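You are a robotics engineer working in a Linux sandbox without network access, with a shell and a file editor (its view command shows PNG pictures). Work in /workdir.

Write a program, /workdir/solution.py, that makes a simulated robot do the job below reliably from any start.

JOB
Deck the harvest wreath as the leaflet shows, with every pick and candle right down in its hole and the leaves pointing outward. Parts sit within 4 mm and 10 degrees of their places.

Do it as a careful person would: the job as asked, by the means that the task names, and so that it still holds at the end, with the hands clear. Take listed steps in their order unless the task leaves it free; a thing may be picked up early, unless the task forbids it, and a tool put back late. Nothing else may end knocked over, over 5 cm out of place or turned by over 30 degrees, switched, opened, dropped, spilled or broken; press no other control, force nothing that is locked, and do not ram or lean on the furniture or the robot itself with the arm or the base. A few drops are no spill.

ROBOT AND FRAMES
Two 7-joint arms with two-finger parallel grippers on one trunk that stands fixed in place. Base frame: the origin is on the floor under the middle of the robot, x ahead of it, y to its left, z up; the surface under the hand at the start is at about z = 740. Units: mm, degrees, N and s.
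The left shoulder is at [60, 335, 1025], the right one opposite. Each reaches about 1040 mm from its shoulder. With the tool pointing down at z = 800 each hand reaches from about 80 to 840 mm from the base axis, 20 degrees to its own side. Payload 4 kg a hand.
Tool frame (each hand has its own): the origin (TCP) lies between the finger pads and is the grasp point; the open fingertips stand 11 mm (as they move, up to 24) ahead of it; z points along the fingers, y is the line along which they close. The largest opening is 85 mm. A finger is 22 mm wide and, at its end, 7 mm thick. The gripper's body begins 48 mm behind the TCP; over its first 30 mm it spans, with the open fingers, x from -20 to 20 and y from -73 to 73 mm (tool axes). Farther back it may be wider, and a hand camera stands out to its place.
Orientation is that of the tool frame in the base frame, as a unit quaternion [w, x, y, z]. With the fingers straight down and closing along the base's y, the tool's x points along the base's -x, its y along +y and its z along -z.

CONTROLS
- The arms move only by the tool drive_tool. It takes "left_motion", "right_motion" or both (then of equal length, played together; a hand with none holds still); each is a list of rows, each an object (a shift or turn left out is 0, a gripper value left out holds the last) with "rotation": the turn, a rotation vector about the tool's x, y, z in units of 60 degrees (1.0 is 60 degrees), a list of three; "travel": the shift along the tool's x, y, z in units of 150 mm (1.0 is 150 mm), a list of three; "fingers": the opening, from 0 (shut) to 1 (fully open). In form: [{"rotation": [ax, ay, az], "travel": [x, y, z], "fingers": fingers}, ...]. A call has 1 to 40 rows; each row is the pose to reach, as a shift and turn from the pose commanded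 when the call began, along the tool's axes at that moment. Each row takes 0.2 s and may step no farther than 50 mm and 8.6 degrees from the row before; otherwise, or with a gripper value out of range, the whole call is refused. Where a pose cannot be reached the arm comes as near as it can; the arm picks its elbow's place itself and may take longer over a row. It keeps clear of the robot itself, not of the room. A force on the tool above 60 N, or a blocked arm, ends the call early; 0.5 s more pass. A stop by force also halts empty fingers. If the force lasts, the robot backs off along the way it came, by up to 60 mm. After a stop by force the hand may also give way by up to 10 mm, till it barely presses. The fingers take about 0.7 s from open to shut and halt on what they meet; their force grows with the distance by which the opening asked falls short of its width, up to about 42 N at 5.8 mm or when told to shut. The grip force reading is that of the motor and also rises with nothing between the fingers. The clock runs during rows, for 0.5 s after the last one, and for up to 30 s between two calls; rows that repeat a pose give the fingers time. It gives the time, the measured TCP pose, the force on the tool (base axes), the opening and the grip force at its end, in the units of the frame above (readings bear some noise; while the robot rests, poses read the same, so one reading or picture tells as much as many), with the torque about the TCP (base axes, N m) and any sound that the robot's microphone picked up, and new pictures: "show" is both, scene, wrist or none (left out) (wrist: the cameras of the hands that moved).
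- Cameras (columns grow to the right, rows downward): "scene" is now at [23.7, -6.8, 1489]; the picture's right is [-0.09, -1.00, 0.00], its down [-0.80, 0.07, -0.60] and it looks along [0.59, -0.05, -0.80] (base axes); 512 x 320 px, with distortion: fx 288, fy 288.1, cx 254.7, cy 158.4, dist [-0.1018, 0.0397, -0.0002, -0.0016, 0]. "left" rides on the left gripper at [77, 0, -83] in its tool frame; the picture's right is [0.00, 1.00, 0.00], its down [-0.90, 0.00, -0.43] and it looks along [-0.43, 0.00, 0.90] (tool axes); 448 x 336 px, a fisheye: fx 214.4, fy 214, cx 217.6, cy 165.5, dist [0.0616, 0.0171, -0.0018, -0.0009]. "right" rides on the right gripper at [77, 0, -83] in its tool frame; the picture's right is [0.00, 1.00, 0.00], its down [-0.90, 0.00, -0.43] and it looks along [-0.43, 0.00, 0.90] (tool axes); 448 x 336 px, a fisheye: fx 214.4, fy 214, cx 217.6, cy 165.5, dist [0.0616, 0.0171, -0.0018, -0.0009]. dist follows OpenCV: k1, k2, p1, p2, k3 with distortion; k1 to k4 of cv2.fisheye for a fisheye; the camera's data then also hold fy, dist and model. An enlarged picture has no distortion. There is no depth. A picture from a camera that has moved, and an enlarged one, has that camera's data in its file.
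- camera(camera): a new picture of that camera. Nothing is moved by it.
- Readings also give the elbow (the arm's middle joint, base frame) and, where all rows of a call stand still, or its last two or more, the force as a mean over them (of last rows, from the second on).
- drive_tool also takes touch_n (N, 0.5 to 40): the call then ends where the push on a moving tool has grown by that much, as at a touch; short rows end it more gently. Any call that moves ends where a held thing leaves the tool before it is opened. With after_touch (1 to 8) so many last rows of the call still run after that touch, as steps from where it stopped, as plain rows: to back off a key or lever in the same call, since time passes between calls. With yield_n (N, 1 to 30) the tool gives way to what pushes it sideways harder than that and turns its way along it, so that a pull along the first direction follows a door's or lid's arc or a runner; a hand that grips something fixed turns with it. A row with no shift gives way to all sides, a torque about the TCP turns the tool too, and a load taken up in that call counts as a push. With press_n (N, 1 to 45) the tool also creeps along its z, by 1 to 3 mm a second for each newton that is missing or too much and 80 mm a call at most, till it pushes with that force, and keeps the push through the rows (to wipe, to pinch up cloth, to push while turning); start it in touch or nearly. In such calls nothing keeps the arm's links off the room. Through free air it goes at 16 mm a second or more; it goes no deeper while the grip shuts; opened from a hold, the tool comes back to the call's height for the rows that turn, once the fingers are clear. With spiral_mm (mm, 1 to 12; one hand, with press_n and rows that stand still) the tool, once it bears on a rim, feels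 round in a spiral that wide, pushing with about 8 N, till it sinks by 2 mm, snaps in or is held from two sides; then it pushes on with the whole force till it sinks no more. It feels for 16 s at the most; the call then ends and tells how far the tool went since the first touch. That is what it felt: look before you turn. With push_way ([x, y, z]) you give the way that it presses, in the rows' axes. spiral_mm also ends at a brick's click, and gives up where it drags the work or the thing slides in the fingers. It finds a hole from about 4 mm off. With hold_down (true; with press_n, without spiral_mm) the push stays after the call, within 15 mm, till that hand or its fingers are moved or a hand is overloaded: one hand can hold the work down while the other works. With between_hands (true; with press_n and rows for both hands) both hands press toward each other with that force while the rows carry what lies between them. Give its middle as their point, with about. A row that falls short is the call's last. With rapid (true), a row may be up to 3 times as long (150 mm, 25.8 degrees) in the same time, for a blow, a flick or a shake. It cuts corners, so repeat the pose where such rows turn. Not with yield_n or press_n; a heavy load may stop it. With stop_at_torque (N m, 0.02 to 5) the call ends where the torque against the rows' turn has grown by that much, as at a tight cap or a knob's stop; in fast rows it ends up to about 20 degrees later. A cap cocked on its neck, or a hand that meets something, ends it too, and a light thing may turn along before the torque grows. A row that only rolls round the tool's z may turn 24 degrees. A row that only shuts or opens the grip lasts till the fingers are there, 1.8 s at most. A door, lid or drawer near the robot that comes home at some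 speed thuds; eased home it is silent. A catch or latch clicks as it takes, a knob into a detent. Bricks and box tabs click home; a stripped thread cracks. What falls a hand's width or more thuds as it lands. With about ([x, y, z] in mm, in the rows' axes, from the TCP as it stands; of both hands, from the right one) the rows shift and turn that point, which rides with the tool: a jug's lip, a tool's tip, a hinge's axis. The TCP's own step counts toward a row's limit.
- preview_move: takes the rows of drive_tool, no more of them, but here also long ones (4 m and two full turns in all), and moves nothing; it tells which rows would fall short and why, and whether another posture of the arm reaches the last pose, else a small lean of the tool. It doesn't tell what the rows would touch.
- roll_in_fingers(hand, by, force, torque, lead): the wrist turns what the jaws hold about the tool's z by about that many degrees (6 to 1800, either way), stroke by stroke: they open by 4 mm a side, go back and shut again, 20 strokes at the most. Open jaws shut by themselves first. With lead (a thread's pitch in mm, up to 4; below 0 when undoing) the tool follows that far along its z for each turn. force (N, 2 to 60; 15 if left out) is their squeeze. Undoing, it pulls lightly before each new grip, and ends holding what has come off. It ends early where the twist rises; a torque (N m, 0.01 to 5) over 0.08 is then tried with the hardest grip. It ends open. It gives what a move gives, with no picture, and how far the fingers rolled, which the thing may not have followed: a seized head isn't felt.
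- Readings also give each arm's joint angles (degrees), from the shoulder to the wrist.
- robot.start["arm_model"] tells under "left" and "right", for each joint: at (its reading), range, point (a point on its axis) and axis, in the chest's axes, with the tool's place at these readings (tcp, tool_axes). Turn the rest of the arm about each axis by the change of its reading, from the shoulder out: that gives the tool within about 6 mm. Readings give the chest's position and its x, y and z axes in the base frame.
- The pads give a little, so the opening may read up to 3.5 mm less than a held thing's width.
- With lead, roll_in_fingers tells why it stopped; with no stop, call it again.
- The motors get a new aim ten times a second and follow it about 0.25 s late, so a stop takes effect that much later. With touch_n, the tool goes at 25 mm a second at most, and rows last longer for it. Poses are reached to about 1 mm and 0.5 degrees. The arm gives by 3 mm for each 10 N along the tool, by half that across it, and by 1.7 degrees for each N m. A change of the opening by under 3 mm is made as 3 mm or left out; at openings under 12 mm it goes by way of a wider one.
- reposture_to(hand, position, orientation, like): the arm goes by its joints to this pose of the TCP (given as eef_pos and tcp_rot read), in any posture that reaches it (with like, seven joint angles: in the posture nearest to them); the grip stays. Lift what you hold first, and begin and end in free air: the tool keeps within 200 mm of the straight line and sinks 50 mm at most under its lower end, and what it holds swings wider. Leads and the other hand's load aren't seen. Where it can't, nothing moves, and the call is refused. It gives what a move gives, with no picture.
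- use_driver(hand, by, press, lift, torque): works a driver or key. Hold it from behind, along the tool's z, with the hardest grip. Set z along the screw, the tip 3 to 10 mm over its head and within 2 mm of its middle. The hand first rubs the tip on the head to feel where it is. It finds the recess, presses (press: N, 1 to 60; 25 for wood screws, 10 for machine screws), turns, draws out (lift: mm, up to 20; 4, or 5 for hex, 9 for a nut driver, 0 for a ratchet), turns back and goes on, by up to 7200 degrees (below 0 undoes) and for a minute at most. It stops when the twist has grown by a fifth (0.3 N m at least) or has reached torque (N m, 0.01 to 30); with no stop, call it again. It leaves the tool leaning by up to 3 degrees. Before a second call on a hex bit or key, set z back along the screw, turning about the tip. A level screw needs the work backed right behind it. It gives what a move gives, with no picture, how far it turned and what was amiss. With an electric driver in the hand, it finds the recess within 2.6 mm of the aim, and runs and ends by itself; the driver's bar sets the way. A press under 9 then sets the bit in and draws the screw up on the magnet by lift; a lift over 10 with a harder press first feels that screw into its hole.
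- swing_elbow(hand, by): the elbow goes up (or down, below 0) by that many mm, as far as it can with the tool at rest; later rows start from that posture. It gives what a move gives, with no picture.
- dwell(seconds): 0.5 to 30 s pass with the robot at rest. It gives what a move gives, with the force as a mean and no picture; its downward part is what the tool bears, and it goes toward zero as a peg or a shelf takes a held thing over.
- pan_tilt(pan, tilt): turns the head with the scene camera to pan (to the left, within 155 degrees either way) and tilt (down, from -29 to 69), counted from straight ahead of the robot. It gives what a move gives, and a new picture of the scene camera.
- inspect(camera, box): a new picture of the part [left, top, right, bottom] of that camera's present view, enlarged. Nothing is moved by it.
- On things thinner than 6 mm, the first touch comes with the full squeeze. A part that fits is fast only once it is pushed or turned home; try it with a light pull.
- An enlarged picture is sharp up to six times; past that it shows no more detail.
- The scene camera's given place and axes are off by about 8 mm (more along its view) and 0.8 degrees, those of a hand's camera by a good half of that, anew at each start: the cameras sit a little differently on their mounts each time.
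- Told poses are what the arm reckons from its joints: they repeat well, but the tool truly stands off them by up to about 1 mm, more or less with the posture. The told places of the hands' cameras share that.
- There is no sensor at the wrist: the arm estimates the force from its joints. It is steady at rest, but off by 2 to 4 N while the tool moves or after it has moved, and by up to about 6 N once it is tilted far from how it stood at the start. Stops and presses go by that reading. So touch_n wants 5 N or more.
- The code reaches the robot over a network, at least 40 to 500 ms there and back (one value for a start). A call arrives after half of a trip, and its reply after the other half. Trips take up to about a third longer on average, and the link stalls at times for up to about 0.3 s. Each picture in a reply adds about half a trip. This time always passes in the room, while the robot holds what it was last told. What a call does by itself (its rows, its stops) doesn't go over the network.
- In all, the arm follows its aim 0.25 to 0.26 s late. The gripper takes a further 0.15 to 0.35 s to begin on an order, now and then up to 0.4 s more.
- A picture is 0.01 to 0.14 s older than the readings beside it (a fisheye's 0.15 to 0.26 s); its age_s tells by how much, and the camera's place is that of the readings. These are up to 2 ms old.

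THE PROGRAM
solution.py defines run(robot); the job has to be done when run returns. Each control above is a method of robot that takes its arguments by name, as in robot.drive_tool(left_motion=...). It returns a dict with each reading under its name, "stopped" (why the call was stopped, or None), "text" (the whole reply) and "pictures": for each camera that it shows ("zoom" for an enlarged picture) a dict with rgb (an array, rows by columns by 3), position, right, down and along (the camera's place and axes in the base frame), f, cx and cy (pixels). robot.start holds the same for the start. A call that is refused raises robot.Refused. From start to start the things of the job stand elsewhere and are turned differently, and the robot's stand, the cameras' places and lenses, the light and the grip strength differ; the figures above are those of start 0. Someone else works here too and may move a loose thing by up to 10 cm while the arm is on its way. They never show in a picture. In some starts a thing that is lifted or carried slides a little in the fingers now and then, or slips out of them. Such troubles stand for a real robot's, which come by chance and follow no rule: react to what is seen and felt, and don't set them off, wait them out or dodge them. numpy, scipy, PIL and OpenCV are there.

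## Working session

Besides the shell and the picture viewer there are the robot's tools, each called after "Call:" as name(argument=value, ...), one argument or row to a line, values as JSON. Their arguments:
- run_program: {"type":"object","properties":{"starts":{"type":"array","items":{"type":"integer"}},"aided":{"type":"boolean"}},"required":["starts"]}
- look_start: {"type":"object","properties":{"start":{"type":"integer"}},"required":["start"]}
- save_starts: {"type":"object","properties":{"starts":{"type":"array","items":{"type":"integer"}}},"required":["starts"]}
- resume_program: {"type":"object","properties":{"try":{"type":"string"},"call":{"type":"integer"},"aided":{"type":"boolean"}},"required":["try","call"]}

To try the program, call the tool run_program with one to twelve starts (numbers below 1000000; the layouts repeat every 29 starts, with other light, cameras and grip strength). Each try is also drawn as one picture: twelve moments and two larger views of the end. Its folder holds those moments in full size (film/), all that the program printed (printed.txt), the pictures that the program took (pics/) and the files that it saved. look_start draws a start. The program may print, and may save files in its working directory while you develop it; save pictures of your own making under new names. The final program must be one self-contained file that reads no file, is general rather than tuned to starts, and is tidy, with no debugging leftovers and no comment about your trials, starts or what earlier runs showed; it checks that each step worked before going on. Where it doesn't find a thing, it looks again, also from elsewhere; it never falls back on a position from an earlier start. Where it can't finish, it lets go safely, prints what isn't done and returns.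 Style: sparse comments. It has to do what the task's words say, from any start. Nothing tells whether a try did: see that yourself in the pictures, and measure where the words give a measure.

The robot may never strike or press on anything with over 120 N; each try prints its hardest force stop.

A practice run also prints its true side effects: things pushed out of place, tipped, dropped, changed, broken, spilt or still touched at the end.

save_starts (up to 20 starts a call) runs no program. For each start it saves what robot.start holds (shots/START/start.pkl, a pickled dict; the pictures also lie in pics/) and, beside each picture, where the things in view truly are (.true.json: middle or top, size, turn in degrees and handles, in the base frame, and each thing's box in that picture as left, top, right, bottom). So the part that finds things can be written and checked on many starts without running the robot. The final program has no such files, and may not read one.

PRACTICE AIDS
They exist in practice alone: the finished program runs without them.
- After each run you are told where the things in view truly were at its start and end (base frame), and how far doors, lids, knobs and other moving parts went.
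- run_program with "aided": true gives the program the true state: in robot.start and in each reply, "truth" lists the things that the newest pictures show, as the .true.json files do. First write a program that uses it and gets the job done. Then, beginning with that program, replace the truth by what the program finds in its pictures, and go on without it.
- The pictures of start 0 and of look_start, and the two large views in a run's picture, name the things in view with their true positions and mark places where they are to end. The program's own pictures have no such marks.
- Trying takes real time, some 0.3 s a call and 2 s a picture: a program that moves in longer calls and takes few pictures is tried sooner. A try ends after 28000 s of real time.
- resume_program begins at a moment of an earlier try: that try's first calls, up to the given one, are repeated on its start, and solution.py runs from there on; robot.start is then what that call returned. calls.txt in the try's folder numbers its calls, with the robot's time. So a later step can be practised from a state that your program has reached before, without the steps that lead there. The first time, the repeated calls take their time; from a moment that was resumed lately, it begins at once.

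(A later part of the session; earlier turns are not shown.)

```bash
cd /workdir && ls && wc -l src/*.py *.py && cat src/s1_geom.py
```

```text
cal0.py
cal0_keep.pkl
cal_start0.pkl
dev.py
e1.py
e2.py
e3.py
e4.py
gv.py
lib0.py
montage.py
pics
runs
shots
solution.py
src
start0
t.py
tab.py
v
  328 src/s1_geom.py
  145 src/s2_ring.py
  228 src/s4_arm.py
   59 src/s6_setup.py
   69 cal0.py
   16 dev.py
   11 e1.py
   44 e2.py
   46 e3.py
   12 e4.py
   24 gv.py
   99 lib0.py
   15 montage.py
  788 solution.py
   24 t.py
   18 tab.py
 1926 total
"""Decks the harvest wreath: pumpkins, pine cones, leaves, then candles."""
import itertools
from functools import lru_cache

import cv2
import numpy as np
from scipy.optimize import least_squares
from scipy.spatial.transform import Rotation

# ---------------------------------------------------------------- geometry

UP = np.array([0.0, 0.0, 1.0])
norm = np.linalg.norm


def unit(v):
    v = np.asarray(v, float)
    return v / np.maximum(norm(v, axis=-1, keepdims=True), 1e-9)


def turn(degrees):
    return Rotation.from_rotvec(np.asarray(degrees, float), degrees=True).as_matrix()


def frame(R=np.eye(3), p=(0, 0, 0)):
    R, p = np.asarray(R, float), np.asarray(p, float)
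    T = np.zeros(np.broadcast_shapes(R.shape[:-2], p.shape[:-1]) + (4, 4))
    T[..., :3, :3], T[..., :3, 3], T[..., 3, 3] = R, p, 1
    return T


def spin(axis, degrees):
    return frame(turn(np.multiply.outer(degrees, np.eye(3)[axis])))


def shift(p):
    return frame(p=p)


def inv(T):
    R = np.swapaxes(T[..., :3, :3], -1, -2)
    return frame(R, -(R @ T[..., :3, 3:])[..., 0])


def carry(T, X):
    """Points X (n, 3) or one point, moved by one pose or by many."""
    X = np.asarray(X)
    if X.ndim == 1:
        return T[..., :3, :3] @ X + T[..., :3, 3]
    return X @ np.swapaxes(T[..., :3, :3], -1, -2) + T[..., None, :3, 3]


def angle(a, b):
    return np.degrees(np.arccos(np.clip((unit(a) * unit(b)).sum(-1), -1, 1)))


def rotation_between(A, B):
    trace = (A[..., :3, :3] * B[..., :3, :3]).sum((-1, -2))
    return np.degrees(np.arccos(np.clip((trace - 1) / 2, -1, 1)))


def wrap(degrees, period=360):
    return (degrees + period / 2) % period - period / 2


def heading(T):
    return np.degrees(np.arctan2(T[1, 0], T[0, 0]))


def level(x, y, z, yaw):
    return frame(turn(yaw * UP), (x, y, z))


def pointing(z):
    """Poses whose z is the given direction."""
    z = unit(z)
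    x = unit(np.cross(np.where(np.abs(z[..., 1:2]) < 0.9, (0, 1, 0), (1, 0, 0)), z))
    return frame(np.stack([x, np.cross(z, x), z], -1))


def circle(n):
    a = np.arange(n) * 2 * np.pi / n
    return np.c_[np.cos(a), np.sin(a), np.zeros(n)]


def directions(n):
    i = np.arange(n)
    z = 1 - (2 * i + 1) / n
    r = np.sqrt(1 - z * z)
    return np.c_[r * np.cos(2.39996 * i), r * np.sin(2.39996 * i), z]


def lattice(*axes):
    return np.stack(np.meshgrid(*axes, indexing='ij'), -1).astype(float)


def box_distance(X, lo, hi):
    x, y, z = (np.maximum(lo[i] - X[..., i], X[..., i] - hi[i]) for i in range(3))
    outside = np.sqrt(np.maximum(x, 0) ** 2 + np.maximum(y, 0) ** 2 + np.maximum(z, 0) ** 2)
    return outside + np.minimum(np.maximum(np.maximum(x, y), z), 0)


def box_corners(lo, hi):
    return lattice(*zip(lo, hi)).reshape(-1, 3)


def box_surface(lo, hi, step):
    X = lattice(*[np.linspace(a, b, int(np.ceil((b - a) / step)) + 1) for a, b in zip(lo, hi)]).reshape(-1, 3)
    return X[box_distance(X, lo, hi) > -1e-6]


class Outline:
    """Signed distance to a plane polygon."""

    def __init__(self, polygon):
        self.origin = polygon.min(0) - 45
        size = ((np.ptp(polygon, axis=0) + 90) * 4).astype(int)
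        inside = np.zeros(size[::-1], np.uint8)
        cv2.fillPoly(inside, [np.round((polygon - self.origin) * 4).astype(np.int32)], 1)
        self.table = (cv2.distanceTransform(1 - inside, cv2.DIST_L2, 0) - cv2.distanceTransform(inside, cv2.DIST_L2, 0)) / 4

    def __call__(self, a, b):
        i = np.clip(((b - self.origin[1]) * 4 + 0.5).astype(int), 0, self.table.shape[0] - 1)
        j = np.clip(((a - self.origin[0]) * 4 + 0.5).astype(int), 0, self.table.shape[1] - 1)
        return self.table[i, j]


def mirrored(half):
    half = np.array(half, float)
    return np.r_[half, half[::-1] * (-1, 1)]


class Lathe:
    """A round piece about the part's z, given as (radius, height) pairs."""
    convex = True

    def __init__(self, colour, profile):
        self.colour, self.profile = colour, np.array(profile, float)
        self.outline = Outline(mirrored(profile))
        self.vertices = np.concatenate([circle(20) * r + UP * z for r, z in profile])
        r, z = self.profile.T
        heights = np.linspace(z[0], z[-1], int(np.ptp(z) / 4) + 2)
        self.surface = np.concatenate([circle(12) * np.interp(h, z, r) + UP * h for h in heights])
        self.middle = UP * np.average(heights, weights=np.interp(heights, z, r))

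    def distance(self, X):
        return self.outline(np.hypot(X[..., 0], X[..., 1]), X[..., 2])


class Blade:
    """The leaf itself: a dished sheet that rises along the part's x."""
    convex = False
    HALF = [(3, -0.5), (6.5, -3), (10, -2), (13.3, 0.5), (17, 1.8), (20, 3.3), (18, 7.3), (14.7, 11), (18.5, 14.7),
            (20.3, 18.5), (22.4, 26.3), (14.7, 27.2), (7.7, 24.3), (7.3, 29.5), (5.6, 34.3), (0.2, 42)]
    ROOT = shift((7, 0, 32)) @ spin(1, -35.0)

    def __init__(self, colour):
        self.colour = colour
        edge = mirrored(self.HALF)
        self.outline = Outline(edge)
        self.vertices = self.on_sheet(edge)
        inner = lattice(np.arange(-20, 21, 4), np.arange(0, 41, 4)).reshape(-1, 2)
        inner = self.on_sheet(inner[self.outline(*inner.T) < -1])
        self.surface = np.r_[self.vertices, inner]
        self.middle = inner.mean(0)

    @staticmethod
    def dish(across, along):
        return 0.0034 * np.minimum((along - 19) ** 2, 600) + 0.0058 * np.minimum(across ** 2, 520) - 1.6

    def on_sheet(self, P):
        return carry(self.ROOT, np.c_[P[:, 1], P[:, 0], self.dish(*P.T)])

    def distance(self, X):
        along, across, off = np.moveaxis(carry(inv(self.ROOT), X), -1, 0)
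        return np.hypot(np.maximum(self.outline(across, along), 0), off - self.dish(across, along)) - 1


class Shape:
    """A kind of part. Its origin is the tip that goes into the hole; the first piece is the showy one."""

    def __init__(self, name, *pieces, depth=18):
        self.name, self.pieces, self.depth = name, pieces, depth
        self.round = pieces[0].convex
        self.surface = np.concatenate([p.surface for p in pieces])
        self.middle = pieces[0].middle
        self.radius = norm(self.surface - self.middle, axis=1).max()

    def distance(self, X, skip=None):
        return np.min([p.distance(X) for p in self.pieces if p is not skip] + [np.full(X.shape[:-1], 45.0)], 0)


PIN = Lathe('pin', [(3, 0), (4, 2), (4, 18)])
STEM = Lathe('stem', [(2.6, 45), (2.1, 52)])
SLEEVE = Lathe('sleeve', [(7.5, 18), (7.5, 33.7), (6, 34.7)])
PUMPKIN = [(7, 18), (12.5, 19.9), (15.5, 22), (17.5, 26.5), (17.9, 32), (17.4, 37), (15.8, 41.5), (10, 45)]
SHAPES = {
    'orange': Shape('orange pumpkin', Lathe('orange', PUMPKIN), PIN, STEM),
    'white': Shape('white pumpkin', Lathe('white', PUMPKIN), PIN, STEM),
    'cone': Shape('pine cone', Lathe('cone', [(10, 18), (14, 27), (15.3, 37), (14.4, 47), (10.5, 57), (5, 66), (1, 69)]), PIN),
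    'red': Shape('red leaf', Blade('red'), SLEEVE, PIN),
    'yellow': Shape('yellow leaf', Blade('yellow'), SLEEVE, PIN),
    'candle': Shape('candle', Lathe('wax', [(10.5, 0), (10.5, 78), (9, 84), (2, 87)]), depth=21),
}

# The leaflet's view from above, clockwise from the far hole, and its steps.
PATTERN = ['orange', 'red', 'candle', 'cone', 'white', 'yellow', 'candle', 'cone'] * 2
STEPS = [('white', 'orange'), ('cone',), ('yellow', 'red'), ('candle',)]

# The ring's frame is the middle of its top face; each hole's x points outward.
RING_TOP, RING_HEIGHT = 775.0, 26.0
HOLES = spin(2, -22.5 * np.arange(16)) @ shift((102, 0, 0))
RIMS = np.array([14.7 if kind == 'candle' else 8.4 for kind in PATTERN])

# The board's frame is the middle of its top face.
BOARD_SIZE, BOARD_THICK, RACK_HEIGHT = np.array([140.0, 330.0]), 9.0, 20.0
RACKS = [((x0, side * y - half, 0), (x1, side * y + half, RACK_HEIGHT)) for side in (-1, 1)
         for x0, x1, y, half in ((-118, -22, 190, 12), (-118, -22, 275, 12), (22, 118, 190, 12), (20, 125, 275, 19))]
LEAFLET = shift((165, 0, -9)) @ spin(1, 20.0), (-4, -220, 0), (60, 220, 320)


def tip_reach(opening):
    """How far the fingertips stand ahead of the TCP."""
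    return 11 + 57.15 * (np.sqrt(1 - ((opening / 2 - 5.4) / 57.15) ** 2) - 0.76)


def hand_boxes(narrow, wide):
    """The gripper as (lo, hi, sampling step), over all openings from narrow to wide."""
    a, b, front, back = narrow / 2, wide / 2, tip_reach(narrow), tip_reach(wide)
    finger = [((-11, a, back - 39), (11, b + 7, front), 3.5),
              ((-8, a + 7, back - 45), (8, b + 13.5, front - 6.5), 4.5),
              ((-18, a + 1, back - 58), (18, b + 15, front - 39), 7),
              ((-14, a + 15, back - 60), (14, b + 32, front - 44), 8),
              ((-19, 0, -52), (19, min(b + 40, 72), back - 58), 10)]
    other = [((lo[0], -hi[1], lo[2]), (hi[0], -lo[1], hi[2]), step) for lo, hi, step in finger]
    body = [((-20, -71, -95), (20, 71, -48), 14),
            ((-36, -40, -150), (36, 40, -72), 18),
            ((36, -16, -125), (96, 16, -70), 14),
            ((-62, -18, -128), (-36, 18, -82), 16),
            ((36, -46, -185), (82, 46, -140), 22)]
    return finger + other + body


@lru_cache(maxsize=None)
def hand_points(narrow, wide):
    """Points all over the gripper and its wrist, each with a radius."""
    boxes = hand_boxes(narrow, wide)
    clouds = [box_surface(*box) for box in boxes] + [np.outer(np.arange(-160, -330, -30), UP)]
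    radii = [max(0, box[2] - 5) * 0.35 for box in boxes] + [52]
    return np.concatenate(clouds).astype(np.float32), np.repeat(radii, [len(c) for c in clouds]).astype(np.float32)


def hand_distance(X, narrow, wide):
    wrist = np.hypot(np.hypot(X[..., 0], X[..., 1]), X[..., 2] - np.clip(X[..., 2], -320, -160)) - 50
    return np.min([box_distance(X, lo, hi) for lo, hi, _ in hand_boxes(narrow, wide)] + [wrist], 0)


class Part:
    def __init__(self, kind, pose, quality=0.0, views=()):
        self.kind, self.shape, self.pose = kind, SHAPES[kind], pose
        self.quality, self.views = quality, list(views)
        self.hole = None
        self.failures = 0

    @property
    def middle(self):
        return carry(self.pose, self.shape.middle)

    @property
    def tilt(self):
        return angle(self.pose[:3, 2], UP)


class World:
    """What stands on the table, as distances."""
    FAR = 30.0

    def __init__(self, ring):
        self.ring = ring
        self.board = shift(-RING_HEIGHT * UP) @ level(*ring[:3, 3], 0)
        self.clutter = []
        self.parts = []

    @property
    def table(self):
        return self.board[2, 3] - BOARD_THICK

    def seat(self, hole):
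        return self.ring @ HOLES[hole] @ shift(-SHAPES[PATTERN[hole]].depth * UP)

    def fixed_distance(self, X):
        B = carry(inv(self.board).astype(X.dtype), X)
        d = np.minimum(X[:, 2] - self.table, box_distance(carry(inv(LEAFLET[0]), B), *LEAFLET[1:]))
        low = np.flatnonzero(B[:, 2] < RING_HEIGHT + 20 + self.FAR)
        if len(low):
            B, R = B[low], X[low] - self.ring[:3, 3]
            section = np.c_[np.hypot(R[:, 0], R[:, 1]), np.zeros(len(R)), R[:, 2]]
            near = np.minimum(box_distance(section, (81, -99, -22), (123, 99, -4)) - 4.5,
                              box_distance(B, (*-BOARD_SIZE, -99), (*BOARD_SIZE, 0)))
            lo, hi = B.min(0) - self.FAR, B.max(0) + self.FAR
            for box in RACKS + self.clutter:
                if (box[0] < hi).all() and (box[1] > lo).all():
                    near = np.minimum(near, box_distance(B, *box))
            d[low] = np.minimum(d[low], near)
        return d

    def parts_distance(self, X, skip=None):
        d = np.full(len(X), self.FAR * 3)
        low = np.flatnonzero(X[:, 2] < self.table + 105 + self.FAR * 3)
        L = X[low]
        for part in self.parts:
            if part is not skip:
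                off = L - part.middle.astype(X.dtype)
                rough = np.sqrt(np.einsum('ij,ij->i', off, off)) - part.shape.radius
                near = np.flatnonzero(rough < 15)
                rough[near] = part.shape.distance(carry(inv(part.pose), L[near]))
                d[low] = np.minimum(d[low], rough)
        return d

    def distance(self, X, skip=None):
        flat = X.reshape(-1, 3)
        return np.minimum(self.fixed_distance(flat), self.parts_distance(flat, skip)).reshape(X.shape[:-1])

    def hand_clearance(self, tools, narrow, wide, skip=None):
        points, radii = hand_points(round(narrow), round(wide))
        return (self.distance(carry(tools.astype(np.float32), points), skip) - radii).min(-1)
```

```bash
cd /workdir && cat src/s2_ring.py src/s4_arm.py src/s6_setup.py dev.py e4.py
```

```text
# ---------------------------------------------------------------- pictures, ring and board

def camera_pose(picture):
    axes = np.array([picture['right'], picture['down'], picture['along']], float).T
    return frame(Rotation.from_matrix(axes).as_matrix(), picture['position'])


class View:
    """An undistorted picture, its camera's pose and the grippers that may hide things in it."""

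    def __init__(self, picture, pose, hands=()):
        self.rgb = picture['rgb'].astype(np.float32)
        self.f, self.centre = picture['f'], np.array([picture['cx'], picture['cy']])
        self.pose = pose
        self.open = np.ones(self.rgb.shape[:2], np.uint8)
        for tool, opening in hands:
            for lo, hi, _ in hand_boxes(opening, opening)[:11]:
                corners = carry(tool, box_corners(np.subtract(lo, 1), np.add(hi, 1)))
                if self.depth(corners).min() > 5:
                    cv2.fillConvexPoly(self.open, cv2.convexHull(self.project(corners).astype(np.int32)), 0)

    @property
    def eye(self):
        return self.pose[:3, 3]

    def depth(self, X):
        return (X - self.eye) @ self.pose[:3, 2]

    def project(self, X):
        x = (X - self.eye) @ self.pose[:3, :3]
        return x[..., :2] / np.maximum(x[..., 2:], 1) * self.f + self.centre

    def rays(self, uv):
        return unit(np.concatenate([(uv - self.centre) / self.f, np.ones(uv.shape[:-1] + (1,))], -1) @ self.pose[:3, :3].T)

    def on_plane(self, uv, z):
        d = self.rays(uv)
        return self.eye + d * ((z - self.eye[2]) / d[..., 2:])

    def sample(self, X, image=None):
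        return lookup(self.rgb if image is None else image, self.project(X))

    def shows(self, X):
        return self.sample(X, self.open) > 0


def lookup(image, uv):
    flat = uv.reshape(-1, 2).astype(np.float32)
    padded = np.resize(flat, (len(flat) // 1024 + 1, 1024, 2))
    values = cv2.remap(image, padded, None, cv2.INTER_LINEAR).reshape((-1,) + image.shape[2:])
    return values[:len(flat)].reshape(uv.shape[:-1] + image.shape[2:])


def is_moss(rgb):
    r, g, b = np.moveaxis(rgb, -1, 0)
    return (g > 0.99 * r) & (b < 0.7 * g) & (g > 35)


def warmth(rgb):
    """Above zero on wood and cloth, below it on the table."""
    r, g, b = np.moveaxis(rgb, -1, 0)
    return (r - g) / (r + g + 20)


def spot_ring(view, around, reach):
    """The ring's rough pose from its green top and its four wide holes, or None."""
    steps = np.arange(-reach - 150, reach + 150, 2.0)
    X = lattice(around[0] + steps, around[1] + steps, [RING_TOP])[:, :, 0]
    moss = is_moss(view.sample(X)).astype(np.float32)
    r = norm(lattice(np.arange(-146, 147, 2), np.arange(-146, 147, 2)), axis=-1)
    band, beside = np.abs(r - 102) < 19, np.abs(np.abs(r - 102) - 35) < 9
    score = cv2.filter2D(moss, -1, band / band.sum() - beside / beside.sum(), borderType=cv2.BORDER_CONSTANT)
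    if score.max() < 0.2:
        return None
    middle = X[np.unravel_index(score.argmax(), score.shape)]
    yaws = np.arange(-45, 45, 0.5)
    inner = np.concatenate([carry(hole, circle(12) * k * rim) for hole, rim in zip(HOLES, RIMS) for k in (0.3, 0.85)])
    outer = np.concatenate([carry(hole, circle(24) * (rim + 3)) for hole, rim in zip(HOLES, RIMS)])
    rings = shift(middle) @ spin(2, yaws)
    green = [(is_moss(rgb) & (rgb[..., 1] > 70)).mean(1) for rgb in (view.sample(carry(rings, P)) for P in (inner, outer))]
    return rings[np.argmax(green[1] - green[0])]


def find_rim(view, centre, radius, reach):
    """The middle of a hole's brass rim in the ring's top plane, or None."""
    spokes = circle(40)
    if view.shows(centre + spokes * radius).mean() < 0.4:
        return None
    steps = np.arange(-reach, reach + 0.1, 0.6)
    tries = centre + lattice(steps, steps, [0]).reshape(-1, 1, 3)

    def on_rim(centres):
        outside, inside = view.sample(centres + spokes * (radius + 1.3)), view.sample(centres + spokes * (radius - 1.2))
        brass = (inside[..., 0] > 0.95 * inside[..., 1]) & (inside[..., 0] > 0.9 * outside[..., 0])
        return is_moss(outside) & brass & (norm(inside - outside, axis=-1) > 0.12 * outside[..., 1])

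    centre = tries[cv2.GaussianBlur(on_rim(tries).sum(1).astype(np.float32).reshape(len(steps), -1), (0, 0), 0.8).argmax(), 0]
    radii = radius + np.arange(-1.3, 1.31, 0.1)
    for _ in range(3):
        good = spokes[on_rim(centre)]
        if len(good) < 20:
            return None
        slope = norm(np.gradient(view.sample(centre + good[:, None] * radii[:, None]), axis=1), axis=2) ** 4 + 1e-9
        edge = (slope * radii).sum(1) / slope.sum(1)
        fit = least_squares(lambda x: np.r_[good[:, :2] @ x[:2] + x[2] - edge, x[2] - radius], (0, 0, radius),
                            loss='soft_l1', f_scale=0.1)
        centre = centre + (*fit.x[:2], 0)
    return centre if np.median(np.abs(fit.fun)) < 0.25 and abs(fit.x[2] - radius) < 0.9 else None


def find_rims(view, ring, reach):
    found = {i: find_rim(view, (ring @ hole)[:3, 3], RIMS[i], reach) for i, hole in enumerate(HOLES)}
    holes = [i for i in found if found[i] is not None]
    return holes, np.array([found[i] for i in holes])


def adjust_ring(ring, holes, centres):
    """The ring moved in its plane so that these holes lie at these centres."""
    def posed(x):
        return shift((x[0], x[1], 0)) @ ring @ spin(2, x[2])

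    def misses(x):
        return np.r_[((posed(x) @ HOLES[holes])[:, :2, 3] - centres[:, :2]).ravel(), 0.2 * x[2]]

    return posed(least_squares(misses, np.zeros(3), loss='soft_l1', f_scale=0.3).x)


def calibrate(sightings, ring):
    """From rims seen in several views: the ring's pose and the camera's error on its mount."""
    def unpack(x):
        return level(*x[:4]), frame(turn(x[7:]), x[4:7])

    def misses(x):
        posed, error = unpack(x)
        out = [0.6 * (x[2] - RING_TOP), 0.12 * x[4:7], 1.2 * x[7:]]
        for view, holes, uv in sightings:
            seen = carry(inv(view.pose @ error), (posed @ HOLES[holes])[:, :3, 3])
            miss = seen[:, :2] - (uv - view.centre) / view.f * seen[:, 2:]
            out += [3 * (miss - miss.mean(0)).ravel(), 2 * miss.mean(0)]
        return np.hstack(out)

    start = np.r_[ring[:3, 3], heading(ring), np.zeros(6)]
    return unpack(least_squares(misses, start, loss='soft_l1', f_scale=0.8).x)


# ---------------------------------------------------------------- arms

class Trouble(Exception):
    """A step did not work out; the caller looks again and goes on."""


class Chain:
    """An arm's kinematics."""
    REST = np.array([-10.0, 25, -45, 85, 15, 80, 0])

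    def __init__(self, start, side):
        model = start['arm_model'][side]
        chest = frame(np.array(start['chest axes']).T, start['chest position'])
        self.zero, self.limits = np.array(model['at']), np.array(model['range'])
        self.points = carry(chest, np.array(model['point']))
        self.axes = unit(model['axis']) @ chest[:3, :3].T
        self.tool = chest @ frame(np.array(model['tool_axes']).T, model['tcp'])
        self.cross = np.array([np.cross(np.eye(3), axis) for axis in self.axes])

    def forward(self, Q):
        R, t = np.eye(3), np.zeros((len(Q), 3))
        joints, axes = np.empty((2, len(Q), 7, 3))
        for i, a in enumerate(np.radians(Q - self.zero).T[..., None, None]):
            joints[:, i], axes[:, i] = R @ self.points[i] + t, R @ self.axes[i]
            R = R @ (np.eye(3) + np.sin(a) * self.cross[i] + (1 - np.cos(a)) * self.cross[i] @ self.cross[i])
            t = joints[:, i] - R @ self.points[i]
        return frame(R, t) @ self.tool, joints, axes

    def solve(self, tools):
        """Elbow-up joint angles for tool poses, and how many degrees they keep from limits and singularities."""
        Q = np.tile(self.REST, (len(tools), 1))
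        lo, hi = self.limits.T
        for i in range(45):
            T, joints, axes = self.forward(Q)
            lean = unit(np.cross(T[:, :3, 2], tools[:, :3, 2])) * np.radians(angle(T[:, :3, 2], tools[:, :3, 2]))[:, None]
            error = np.c_[(tools[:, :3, 3] - T[:, :3, 3]) / 300, lean]
            J = np.concatenate([np.cross(axes, T[:, None, :3, 3] - joints) / 300, axes], 2).swapaxes(1, 2)
            pushed = np.maximum(Q - hi + 25, 0) + np.minimum(Q - lo - 25, 0)
            ease = np.radians(((self.REST - Q) * (0.2, 0.2, 0.2, 0, 0.06, 0, 0) - pushed * (0.4, 0.4, 0.4, 0, 0.4, 0.6, 0)) * (i < 37))
            wanted = error - (J @ ease[..., None])[..., 0]
            step = ease + (J.swapaxes(1, 2) @ np.linalg.solve(J @ J.swapaxes(1, 2) + 2e-3 * np.eye(6), wanted[..., None]))[..., 0]
            step *= np.minimum(1, 0.3 / np.maximum(np.abs(step).max(1, keepdims=True), 1e-9))
            Q[:, :6] = np.clip(Q + np.degrees(step), lo, hi)[:, :6]
        T, _, axes = self.forward(Q)
        roll = np.arctan2((np.cross(T[:, :3, 0], tools[:, :3, 0]) * axes[:, 6]).sum(1), (T[:, :3, 0] * tools[:, :3, 0]).sum(1))
        Q[:, 6] = wrap(Q[:, 6] + np.degrees(roll))
        room = np.minimum(Q - lo, hi - Q) - (0, 0, 0, 3, 0, 0, 8)
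        room = np.minimum(room.min(1), np.abs(Q[:, 5]) - 8)
        return Q, np.where(norm(error, axis=1) < 0.005, room, -99)

    def balls(self, Q):
        """Points along the upper arm and forearm, whose radius is about 55 mm."""
        joints = self.forward(Q)[1]
        s = np.linspace(0, 1, 7)[:, None]
        return np.concatenate([joints[:, a, None] * (1 - s) + joints[:, b, None] * s for a, b in ((2, 3), (3, 5))], 1)


class Arm:
    def __init__(self, robot, readings, side):
        self.robot, self.readings, self.side = robot, readings, side
        self.sign = 1 if side == 'left' else -1
        self.chain = Chain(robot.start, side)
        self.lens = robot.start['pictures'][side]
        self.offset, self.error = np.eye(4), np.eye(4)
        self.told_mount = inv(self.tool) @ camera_pose(self.lens)
        self.home = frame(turn((0, 180, 0)), (330, self.sign * 480, 1080))
        self.home = spin(2, 0.0) @ self.home @ spin(2, 90.0)
        self.world = self.other = None
        self.held = None
        self.settled = True

    @property
    def tool(self):
        w, x, y, z = self.readings[self.side + '_tcp_rot']
        return self.offset @ frame(Rotation.from_quat((x, y, z, w)).as_matrix(), self.readings[self.side + '_eef_pos'])

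    @property
    def mount(self):
        return self.told_mount @ self.error

    @property
    def joints(self):
        return np.array(self.readings[self.side + '_joint angles'])

    @property
    def opening(self):
        return float(np.clip(self.readings[self.side + '_opening'], 0, 85))

    def call(self, control, **arguments):
        try:
            reply = control(**arguments)
        except self.robot.Refused as refusal:
            raise Trouble(f'{self.side} arm refused: {refusal}')
        self.readings.update(reply)
        self.settled = False
        if self.held and 'left the tool' in (reply['stopped'] or ''):
            raise Trouble(f'the {self.held.shape.name} slipped out')
        return reply

    def slide(self, goal=None, opening=None, step=15.0, hold=1, **options):
        """A straight move. True if it ran to its end."""
        move = inv(self.tool) @ (self.tool if goal is None else goal)
        rotation = Rotation.from_matrix(move[:3, :3]).as_rotvec(degrees=True)
        n = int(np.clip(np.ceil(max(norm(move[:3, 3]) / step, norm(rotation) / 6)), 1, 40 - hold))
        rows = [{'travel': list(move[:3, 3] * s / 150), 'rotation': list(rotation * s / 60)}
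                for s in np.minimum(np.arange(1, n + hold + 1) / n, 1)]
        if opening is not None:
            rows[0]['fingers'] = float(np.clip(opening / 85, 0, 1))
        return not self.call(self.robot.drive_tool, **{self.side + '_motion': rows}, **options)['stopped']

    def fingers(self, opening):
        return self.slide(opening=opening, hold=5)

    def spheres(self, Q):
        """The whole arm as coarse spheres: centres for each posture, and radii."""
        hand = np.array([(0, 28, 0, 36), (0, -28, 0, 36), (0, 42, -55, 44), (0, -42, -55, 44), (0, 0, -110, 58), (72, 0, -95, 34),
                         (45, 0, -160, 58), (0, 0, -210, 55), (0, 0, -260, 55)], float)
        balls = self.chain.balls(Q)
        return np.concatenate([carry(self.chain.forward(Q)[0], hand[:, :3]), balls], 1), np.r_[hand[:, 3], [58] * balls.shape[1]]

    def gap_to_other(self, Q, other_Q=None):
        mine, r = self.spheres(Q)
        theirs, s = self.other.spheres(self.other.joints[None] if other_Q is None else other_Q)
        return (norm(mine[:, :, None] - theirs[:, None], axis=-1) - r[:, None] - s).min((1, 2))

    def clearance(self, Q, tools=None, opening=None):
        """How far the arm and what it holds keep from the things on the table, for each posture."""
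        tools = self.chain.forward(Q)[0] if tools is None else tools
        opening = self.opening if opening is None else opening
        room = np.minimum(self.world.hand_clearance(tools, opening, opening), self.world.distance(self.chain.balls(Q)).min(1) - 58)
        if self.held:
            room = np.minimum(room, self.world.distance(carry(tools @ self.held.pose, self.held.shape.surface)).min(1))
        return room

    def raised(self, tool, height):
        out = tool[:3, 3] - self.chain.points[1]
        back = 0.6 * height * np.clip((norm(out[:2]) - 450) / 150, 0, 1)
        return shift(height * UP - back * unit(out * (1, 1, 0))) @ tool

    def route(self, goal, gap):
        """Poses and postures that lead to the goal with straight joint moves between them, or None."""
        lifts = (0, 45, 100, 180)
        poses = np.array([self.raised(T, h) for T in (self.tool, goal) for h in lifts] + [self.home])
        Q, room = self.chain.solve(poses)
        Q[0], room[0] = self.joints, 1
        if room[4] < 0:
            return None
        ends = self.clearance(Q[[0, 4]])
        gap = min(gap, self.gap_to_other(Q[:1])[0] - 3)

        @lru_cache(maxsize=None)
        def free(a, b):
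            path = np.linspace(Q[a], Q[b], int(np.abs((Q[b] - Q[a]) * (1, 1, 1, 1, 0.5, 0.5, 0.2)).max() / 1.5) + 3)
            needed = np.minimum(12, np.minimum(ends[0] if a == 0 else 99, ends[1] if b == 4 else 99) - 2.5)
            heights = self.chain.forward(path)[0][:, 2, 3]
            return (heights.min() > min(heights[0], heights[-1]) - 40 and self.gap_to_other(path).min() > gap
                    and self.clearance(path).min() > needed)

        options = sorted(itertools.product(range(4), range(4, 8)), key=lambda o: lifts[o[0]] + lifts[o[1] - 4])
        for middle in ((), (8,)):
            for a, b in options:
                stops = list(dict.fromkeys((0, a, *middle, b, 4)))
                if (room[stops] >= 0).all() and all(free(*leg) for leg in zip(stops, stops[1:])):
                    return [(poses[i], Q[i]) for i in stops[1:]]
        return None

    def travel(self, goal, gap=40.0):
        """A move through free air; the other arm makes way where it has to."""
        if norm(goal[:3, 3] - self.tool[:3, 3]) < 2 and rotation_between(goal, self.tool) < 1:
            return
        stops = self.route(goal, gap)
        if stops is None and gap > 10 and not self.other.held:
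            self.other.travel(self.other.home, gap=10)
            stops = self.route(goal, gap)
        if stops is None:
            raise Trouble(f'no clear way for the {self.side} arm')
        for pose, posture in stops:
            told = inv(self.offset) @ pose
            x, y, z, w = Rotation.from_matrix(told[:3, :3]).as_quat().tolist()
            reply = self.call(self.robot.reposture_to, hand=self.side, position=told[:3, 3].tolist(),
                              orientation=[w, x, y, z], like=posture.tolist())
            if reply['stopped']:
                raise Trouble(f'{self.side} arm {reply["stopped"]}')

    def shoot(self, target, radius):
        """An enlarged picture of a ball around the target, once both arms are at rest."""
        if not (self.settled and self.other.settled):
            self.call(self.robot.dwell, seconds=0.5)
            self.settled = self.other.settled = True
        lens = self.lens
        x = carry(inv(self.tool @ self.mount), target)
        off = np.radians(angle(x, UP))
        middle = unit(x[:2]) * lens['f'] * off * (1 + lens['dist'][0] * off ** 2) + (lens['cx'], lens['cy'])
        half = max(lens['f'] * np.arctan(radius / norm(x)), 37)
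        size = np.array(lens['rgb'].shape[1::-1])
        middle = np.clip(middle, 20, size - 20)
        box = np.r_[np.maximum(middle - half, 0), np.minimum(middle + half, size)]
        picture = self.robot.inspect(camera=self.side, box=np.round(box).astype(int).tolist())['pictures']['zoom']
        return View(picture, self.offset @ camera_pose(picture) @ self.error, [(a.tool, a.opening) for a in (self, self.other)])

    def looks(self, target, radius, distance, count, twist=0.0):
        """Pictures of the target from well separated directions; twist also varies the camera's roll."""
        sights = np.concatenate([[-UP]] + [circle(n) * np.sin(a) - UP * np.cos(a) for n, a in ((8, 0.3), (12, 0.56))])
        cameras = (frame(p=target - sights * distance) @ pointing(sights))[:, None] @ spin(2, np.arange(0, 360, 30.0))
        tools = cameras.reshape(-1, 4, 4) @ spin(0, -13.0) @ inv(self.mount)
        sights = np.repeat(sights, 12, 0)
        Q, room = self.chain.solve(tools)
        usable, taken = room > 4, []
        while len(taken) < count and usable.any():
            cost = (np.abs(Q - self.joints) * (1, 1, 1, 1, 1, 1, 0.6)).max(1) / 12 + np.maximum(15 - room, 0) / 4
            if taken:
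                cost -= np.min([np.minimum(angle(sights, sights[i]), 45) + twist * np.minimum(np.abs(Q[:, 6] - Q[i, 6]), 90)
                                for i in taken], 0)
            else:
                cost -= angle(sights, -UP) / 4
            i = np.argmin(np.where(usable, cost, np.inf))
            usable[i] = False
            if self.clearance(Q[i:i + 1])[0] < 20:
                continue
            try:
                self.travel(tools[i])
            except Trouble:
                usable &= rotation_between(tools, tools[i]) > 35
                continue
            taken.append(i)
            yield self.shoot(target, radius)


# ---------------------------------------------------------------- the job

class Bench:
    """Finds the ring, the board and the parts, and keeps the world up to date."""

    def __init__(self, robot):
        self.robot = robot
        readings = dict(robot.start)
        self.arms = left, right = [Arm(robot, readings, side) for side in ('left', 'right')]
        left.other, right.other = right, left
        self.head = robot.start['pictures']['scene']
        self.world = None

    def nearest_arm(self, point):
        return self.arms[int(point[1] < 0)]

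    def overview(self, target, radius):
        """An enlarged picture from the head."""
        head = self.head
        x = carry(inv(camera_pose(head)), target)
        size = np.array(head['rgb'].shape[1::-1])
        middle = np.clip(x[:2] / x[2] * head['f'] + (head['cx'], head['cy']), 30, size - 30)
        half = head['f'] * radius / x[2] * np.array([1, 0.625])
        box = np.r_[np.maximum(middle - half, 0), np.minimum(middle + half, size)]
        picture = self.robot.inspect(camera='scene', box=np.round(box).astype(int).tolist())['pictures']['zoom']
        return View(picture, camera_pose(picture))

    def set_up(self):
        ahead = np.array([620.0, 0, RING_TOP])
        ring = spot_ring(self.overview(ahead, 600), ahead, 300)
        self.world = World(ring)
        for arm in self.arms:
            arm.world = self.world
        for arm in self.arms:
            arm.fingers(85)
        rings = [self.calibrate(arm) for arm in self.arms]
        self.world.ring = level(*np.mean(rings, 0)[:3, 3], heading(rings[0]) + wrap(heading(rings[1]) - heading(rings[0]), 90) / 2)
        self.world.board[2, 3] = self.world.ring[2, 3] - RING_HEIGHT
        for arm, ring in zip(self.arms, rings):
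            arm.offset = shift(self.world.ring[:3, 3] - ring[:3, 3])

    def calibrate(self, arm):
        ring, sightings = self.world.ring, []
        for view in arm.looks(ring[:3, 3], 145, 300, 8, twist=0.3):
            rough = spot_ring(view, ring[:3, 3], 40)
            if rough is None:
                continue
            rough = level(*rough[:3, 3], heading(ring) + wrap(heading(rough) - heading(ring), 90))
            holes, centres = find_rims(view, rough, 6)
            if len(holes) >= 8:
                sightings.append((view, holes, view.project(centres)))
            if len(sightings) == 4:
                break
        if len(sightings) < 3:
            raise Trouble("the ring's holes were not found")
        ring, arm.error = calibrate(sightings, ring)
        return ring


# ---- dev only
import pickle, time
LOG=[]
_shoot=Arm.shoot
def pack(v):
    return dict(rgb=v.rgb.astype(np.uint8),f=v.f,centre=v.centre,pose=v.pose.copy(),open=np.packbits(v.open))
def shoot(self,target,radius):
    v=_shoot(self,target,radius); v.n=len(LOG)
    LOG.append(dict(view=pack(v),side=self.side,target=np.array(target),radius=radius,t=self.readings['t'],tool=self.tool,other=self.other.tool,opening=self.opening,oopening=self.other.opening,tag=TAG[0],error=self.error.copy()))
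    return v
Arm.shoot=shoot
TAG=['']
_ov=Bench.overview
def overview(self,t,r):
    v=_ov(self,t,r); LOG.append(dict(view=pack(v),side='scene',target=t,radius=r,tag=TAG[0])); return v
Bench.overview=overview
def run(robot):
    b=Bench(robot); TAG[0]='cal'; t0=time.process_time()
    b.set_up(); w=b.world
    print('ring',np.round(w.ring[:3,3],1),round(heading(w.ring),1),[ (np.round(a.offset[:3,3],1).tolist(),np.round(a.error[:3,3],1).tolist()) for a in b.arms],time.process_time()-t0)
    for arm in b.arms[::-1]:
        for k,(x,y,r) in enumerate([(-125,255,150),(75,225,125)]):
            TAG[0]=f'tile {arm.side} {k}'
            n=len(list(arm.looks(carry(w.board,np.array([x,y*arm.sign,10.])),r,310,3)))
    for a in b.arms: a.travel(a.home)
    TAG[0]='home'; b.overview(w.ring[:3,3],520)
    print('t',b.arms[0].readings['t'],time.process_time()-t0)
    pickle.dump(dict(log=LOG,ring=w.ring,err=[a.error for a in b.arms],off=[a.offset for a in b.arms]),open('log.pkl','wb'))
```

Call:
run_program(
  starts=[29,30],
)

```text
start 29: the program crashed; ended at 91 s after 42 calls; force stops 0; side effects: none; picture: runs/008_start29/film.png
truly, at the start (base frame, mm): vine wreath ring middle [607.0, -6.0, 762.0], turned -90.0 degrees; beeswax candle middle [646.0, 269.0, 792.0], turned -90.0 degrees; red leaf pick middle [486.0, 261.0, 763.0], turned -33.0 degrees; orange pumpkin pick middle [410.0, 132.0, 766.0], turned -136.0 degrees; pine cone pick middle [641.0, 184.0, 783.0], turned -90.0 degrees; beeswax candle middle [711.0, 270.0, 792.0], turned -90.0 degrees; yellow leaf pick middle [571.0, 287.0, 779.0], turned 0.0 degrees; white pumpkin pick middle [571.0, 184.0, 777.0], turned -90.0 degrees; pine cone pick middle [711.0, 185.0, 783.0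], turned -90.0 degrees; beeswax candle middle [647.0, -281.0, 792.0], turned -90.0 degrees; red leaf pick middle [422.0, -371.0, 745.0], turned 179.0 degrees; orange pumpkin pick middle [444.0, -218.0, 766.0], turned -117.0 degrees; pine cone pick middle [642.0, -196.0, 783.0], turned -90.0 degrees; beeswax candle middle [712.0, -280.0, 792.0], turned -90.0 degrees; yellow leaf pick middle [501.0, -357.0, 745.0], turned 98.0 degrees; white pumpkin pick middle [553.0, -151.0, 764.0], turned -178.0 degrees
truly, at the end (base frame, mm): vine wreath ring middle [607.0, -6.0, 762.0], turned -90.0 degrees; beeswax candle middle [646.0, 269.0, 792.0], turned -90.0 degrees; red leaf pick middle [486.0, 261.0, 763.0], turned -33.0 degrees; orange pumpkin pick middle [410.0, 132.0, 766.0], turned -136.0 degrees; pine cone pick middle [641.0, 184.0, 783.0], turned -90.0 degrees; beeswax candle middle [711.0, 270.0, 792.0], turned -90.0 degrees; yellow leaf pick middle [571.0, 287.0, 779.0], turned 0.0 degrees; white pumpkin pick middle [571.0, 184.0, 777.0], turned -90.0 degrees; pine cone pick middle [711.0, 185.0, 783.0], turned -90.0 degrees; beeswax candle middle [647.0, -281.0, 792.0], turned -90.0 degrees; red leaf pick middle [422.0, -371.0, 745.0], turned 179.0 degrees; orange pumpkin pick middle [444.0, -218.0, 766.0], turned -117.0 degrees; pine cone pick middle [642.0, -196.0, 783.0], turned -90.0 degrees; beeswax candle middle [712.0, -280.0, 792.0], turned -90.0 degrees; yellow leaf pick middle [501.0, -357.0, 745.0], turned 98.0 degrees; white pumpkin pick middle [553.0, -151.0, 764.0], turned -178.0 degrees
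Traceback (most recent call last):
  File "solution.py", line 779, in run
    b.set_up(); w=b.world
    ~~~~~~~~^^
  File "solution.py", line 737, in set_up
    rings = [self.calibrate(arm) for arm in self.arms]
             ~~~~~~~~~~~~~~^^^^^
  File "solution.py", line 756, in calibrate
    raise Trouble("the ring's holes were not found")
<run_path>.Trouble: the ring's holes were not found

start 30: the program crashed; ended at 60 s after 30 calls; force stops 0; side effects: none; picture: runs/008_start30/film.png
truly, at the start (base frame, mm): vine wreath ring middle [603.0, -7.0, 762.0], turned -90.0 degrees; beeswax candle middle [645.0, 267.0, 792.0], turned -90.0 degrees; red leaf pick middle [474.0, 232.0, 750.0], turned 112.0 degrees; orange pumpkin pick middle [401.0, 187.0, 766.0], turned 57.0 degrees; pine cone pick middle [640.0, 182.0, 783.0], turned -90.0 degrees; beeswax candle middle [710.0, 267.0, 792.0], turned -90.0 degrees; yellow leaf pick middle [570.0, 286.0, 779.0], turned 0.0 degrees; white pumpkin pick middle [570.0, 183.0, 777.0], turned -90.0 degrees; pine cone pick middle [710.0, 182.0, 783.0], turned -90.0 degrees; beeswax candle middle [641.0, -283.0, 792.0], turned -90.0 degrees; red leaf pick middle [535.0, -410.0, 745.0], turned -98.0 degrees; orange pumpkin pick middle [467.0, -233.0, 775.0], turned 149.0 degrees; pine cone pick middle [637.0, -198.0, 783.0], turned -90.0 degrees; beeswax candle middle [706.0, -283.0, 792.0], turned -90.0 degrees; yellow leaf pick middle [566.0, -300.0, 779.0], turned 180.0 degrees; white pumpkin pick middle [567.0, -197.0, 777.0], turned -90.0 degrees
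truly, at the end (base frame, mm): vine wreath ring middle [603.0, -7.0, 762.0], turned -90.0 degrees; beeswax candle middle [645.0, 267.0, 792.0], turned -90.0 degrees; red leaf pick middle [474.0, 232.0, 750.0], turned 112.0 degrees; orange pumpkin pick middle [401.0, 187.0, 766.0], turned 57.0 degrees; pine cone pick middle [640.0, 182.0, 783.0], turned -90.0 degrees; beeswax candle middle [710.0, 267.0, 792.0], turned -90.0 degrees; yellow leaf pick middle [570.0, 286.0, 779.0], turned 0.0 degrees; white pumpkin pick middle [570.0, 183.0, 777.0], turned -90.0 degrees; pine cone pick middle [710.0, 182.0, 783.0], turned -90.0 degrees; beeswax candle middle [641.0, -283.0, 792.0], turned -90.0 degrees; red leaf pick middle [535.0, -410.0, 745.0], turned -98.0 degrees; orange pumpkin pick middle [467.0, -233.0, 775.0], turned 149.0 degrees; pine cone pick middle [637.0, -198.0, 783.0], turned -90.0 degrees; beeswax candle middle [706.0, -283.0, 792.0], turned -90.0 degrees; yellow leaf pick middle [566.0, -300.0, 779.0], turned 180.0 degrees; white pumpkin pick middle [567.0, -197.0, 777.0], turned -90.0 degrees
Traceback (most recent call last):
  File "solution.py", line 779, in run
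    b.set_up(); w=b.world
    ~~~~~~~~^^
  File "solution.py", line 737, in set_up
    rings = [self.calibrate(arm) for arm in self.arms]
             ~~~~~~~~~~~~~~^^^^^
  File "solution.py", line 756, in calibrate
    raise Trouble("the ring's holes were not found")
<run_path>.Trouble: the ring's holes were not found
```

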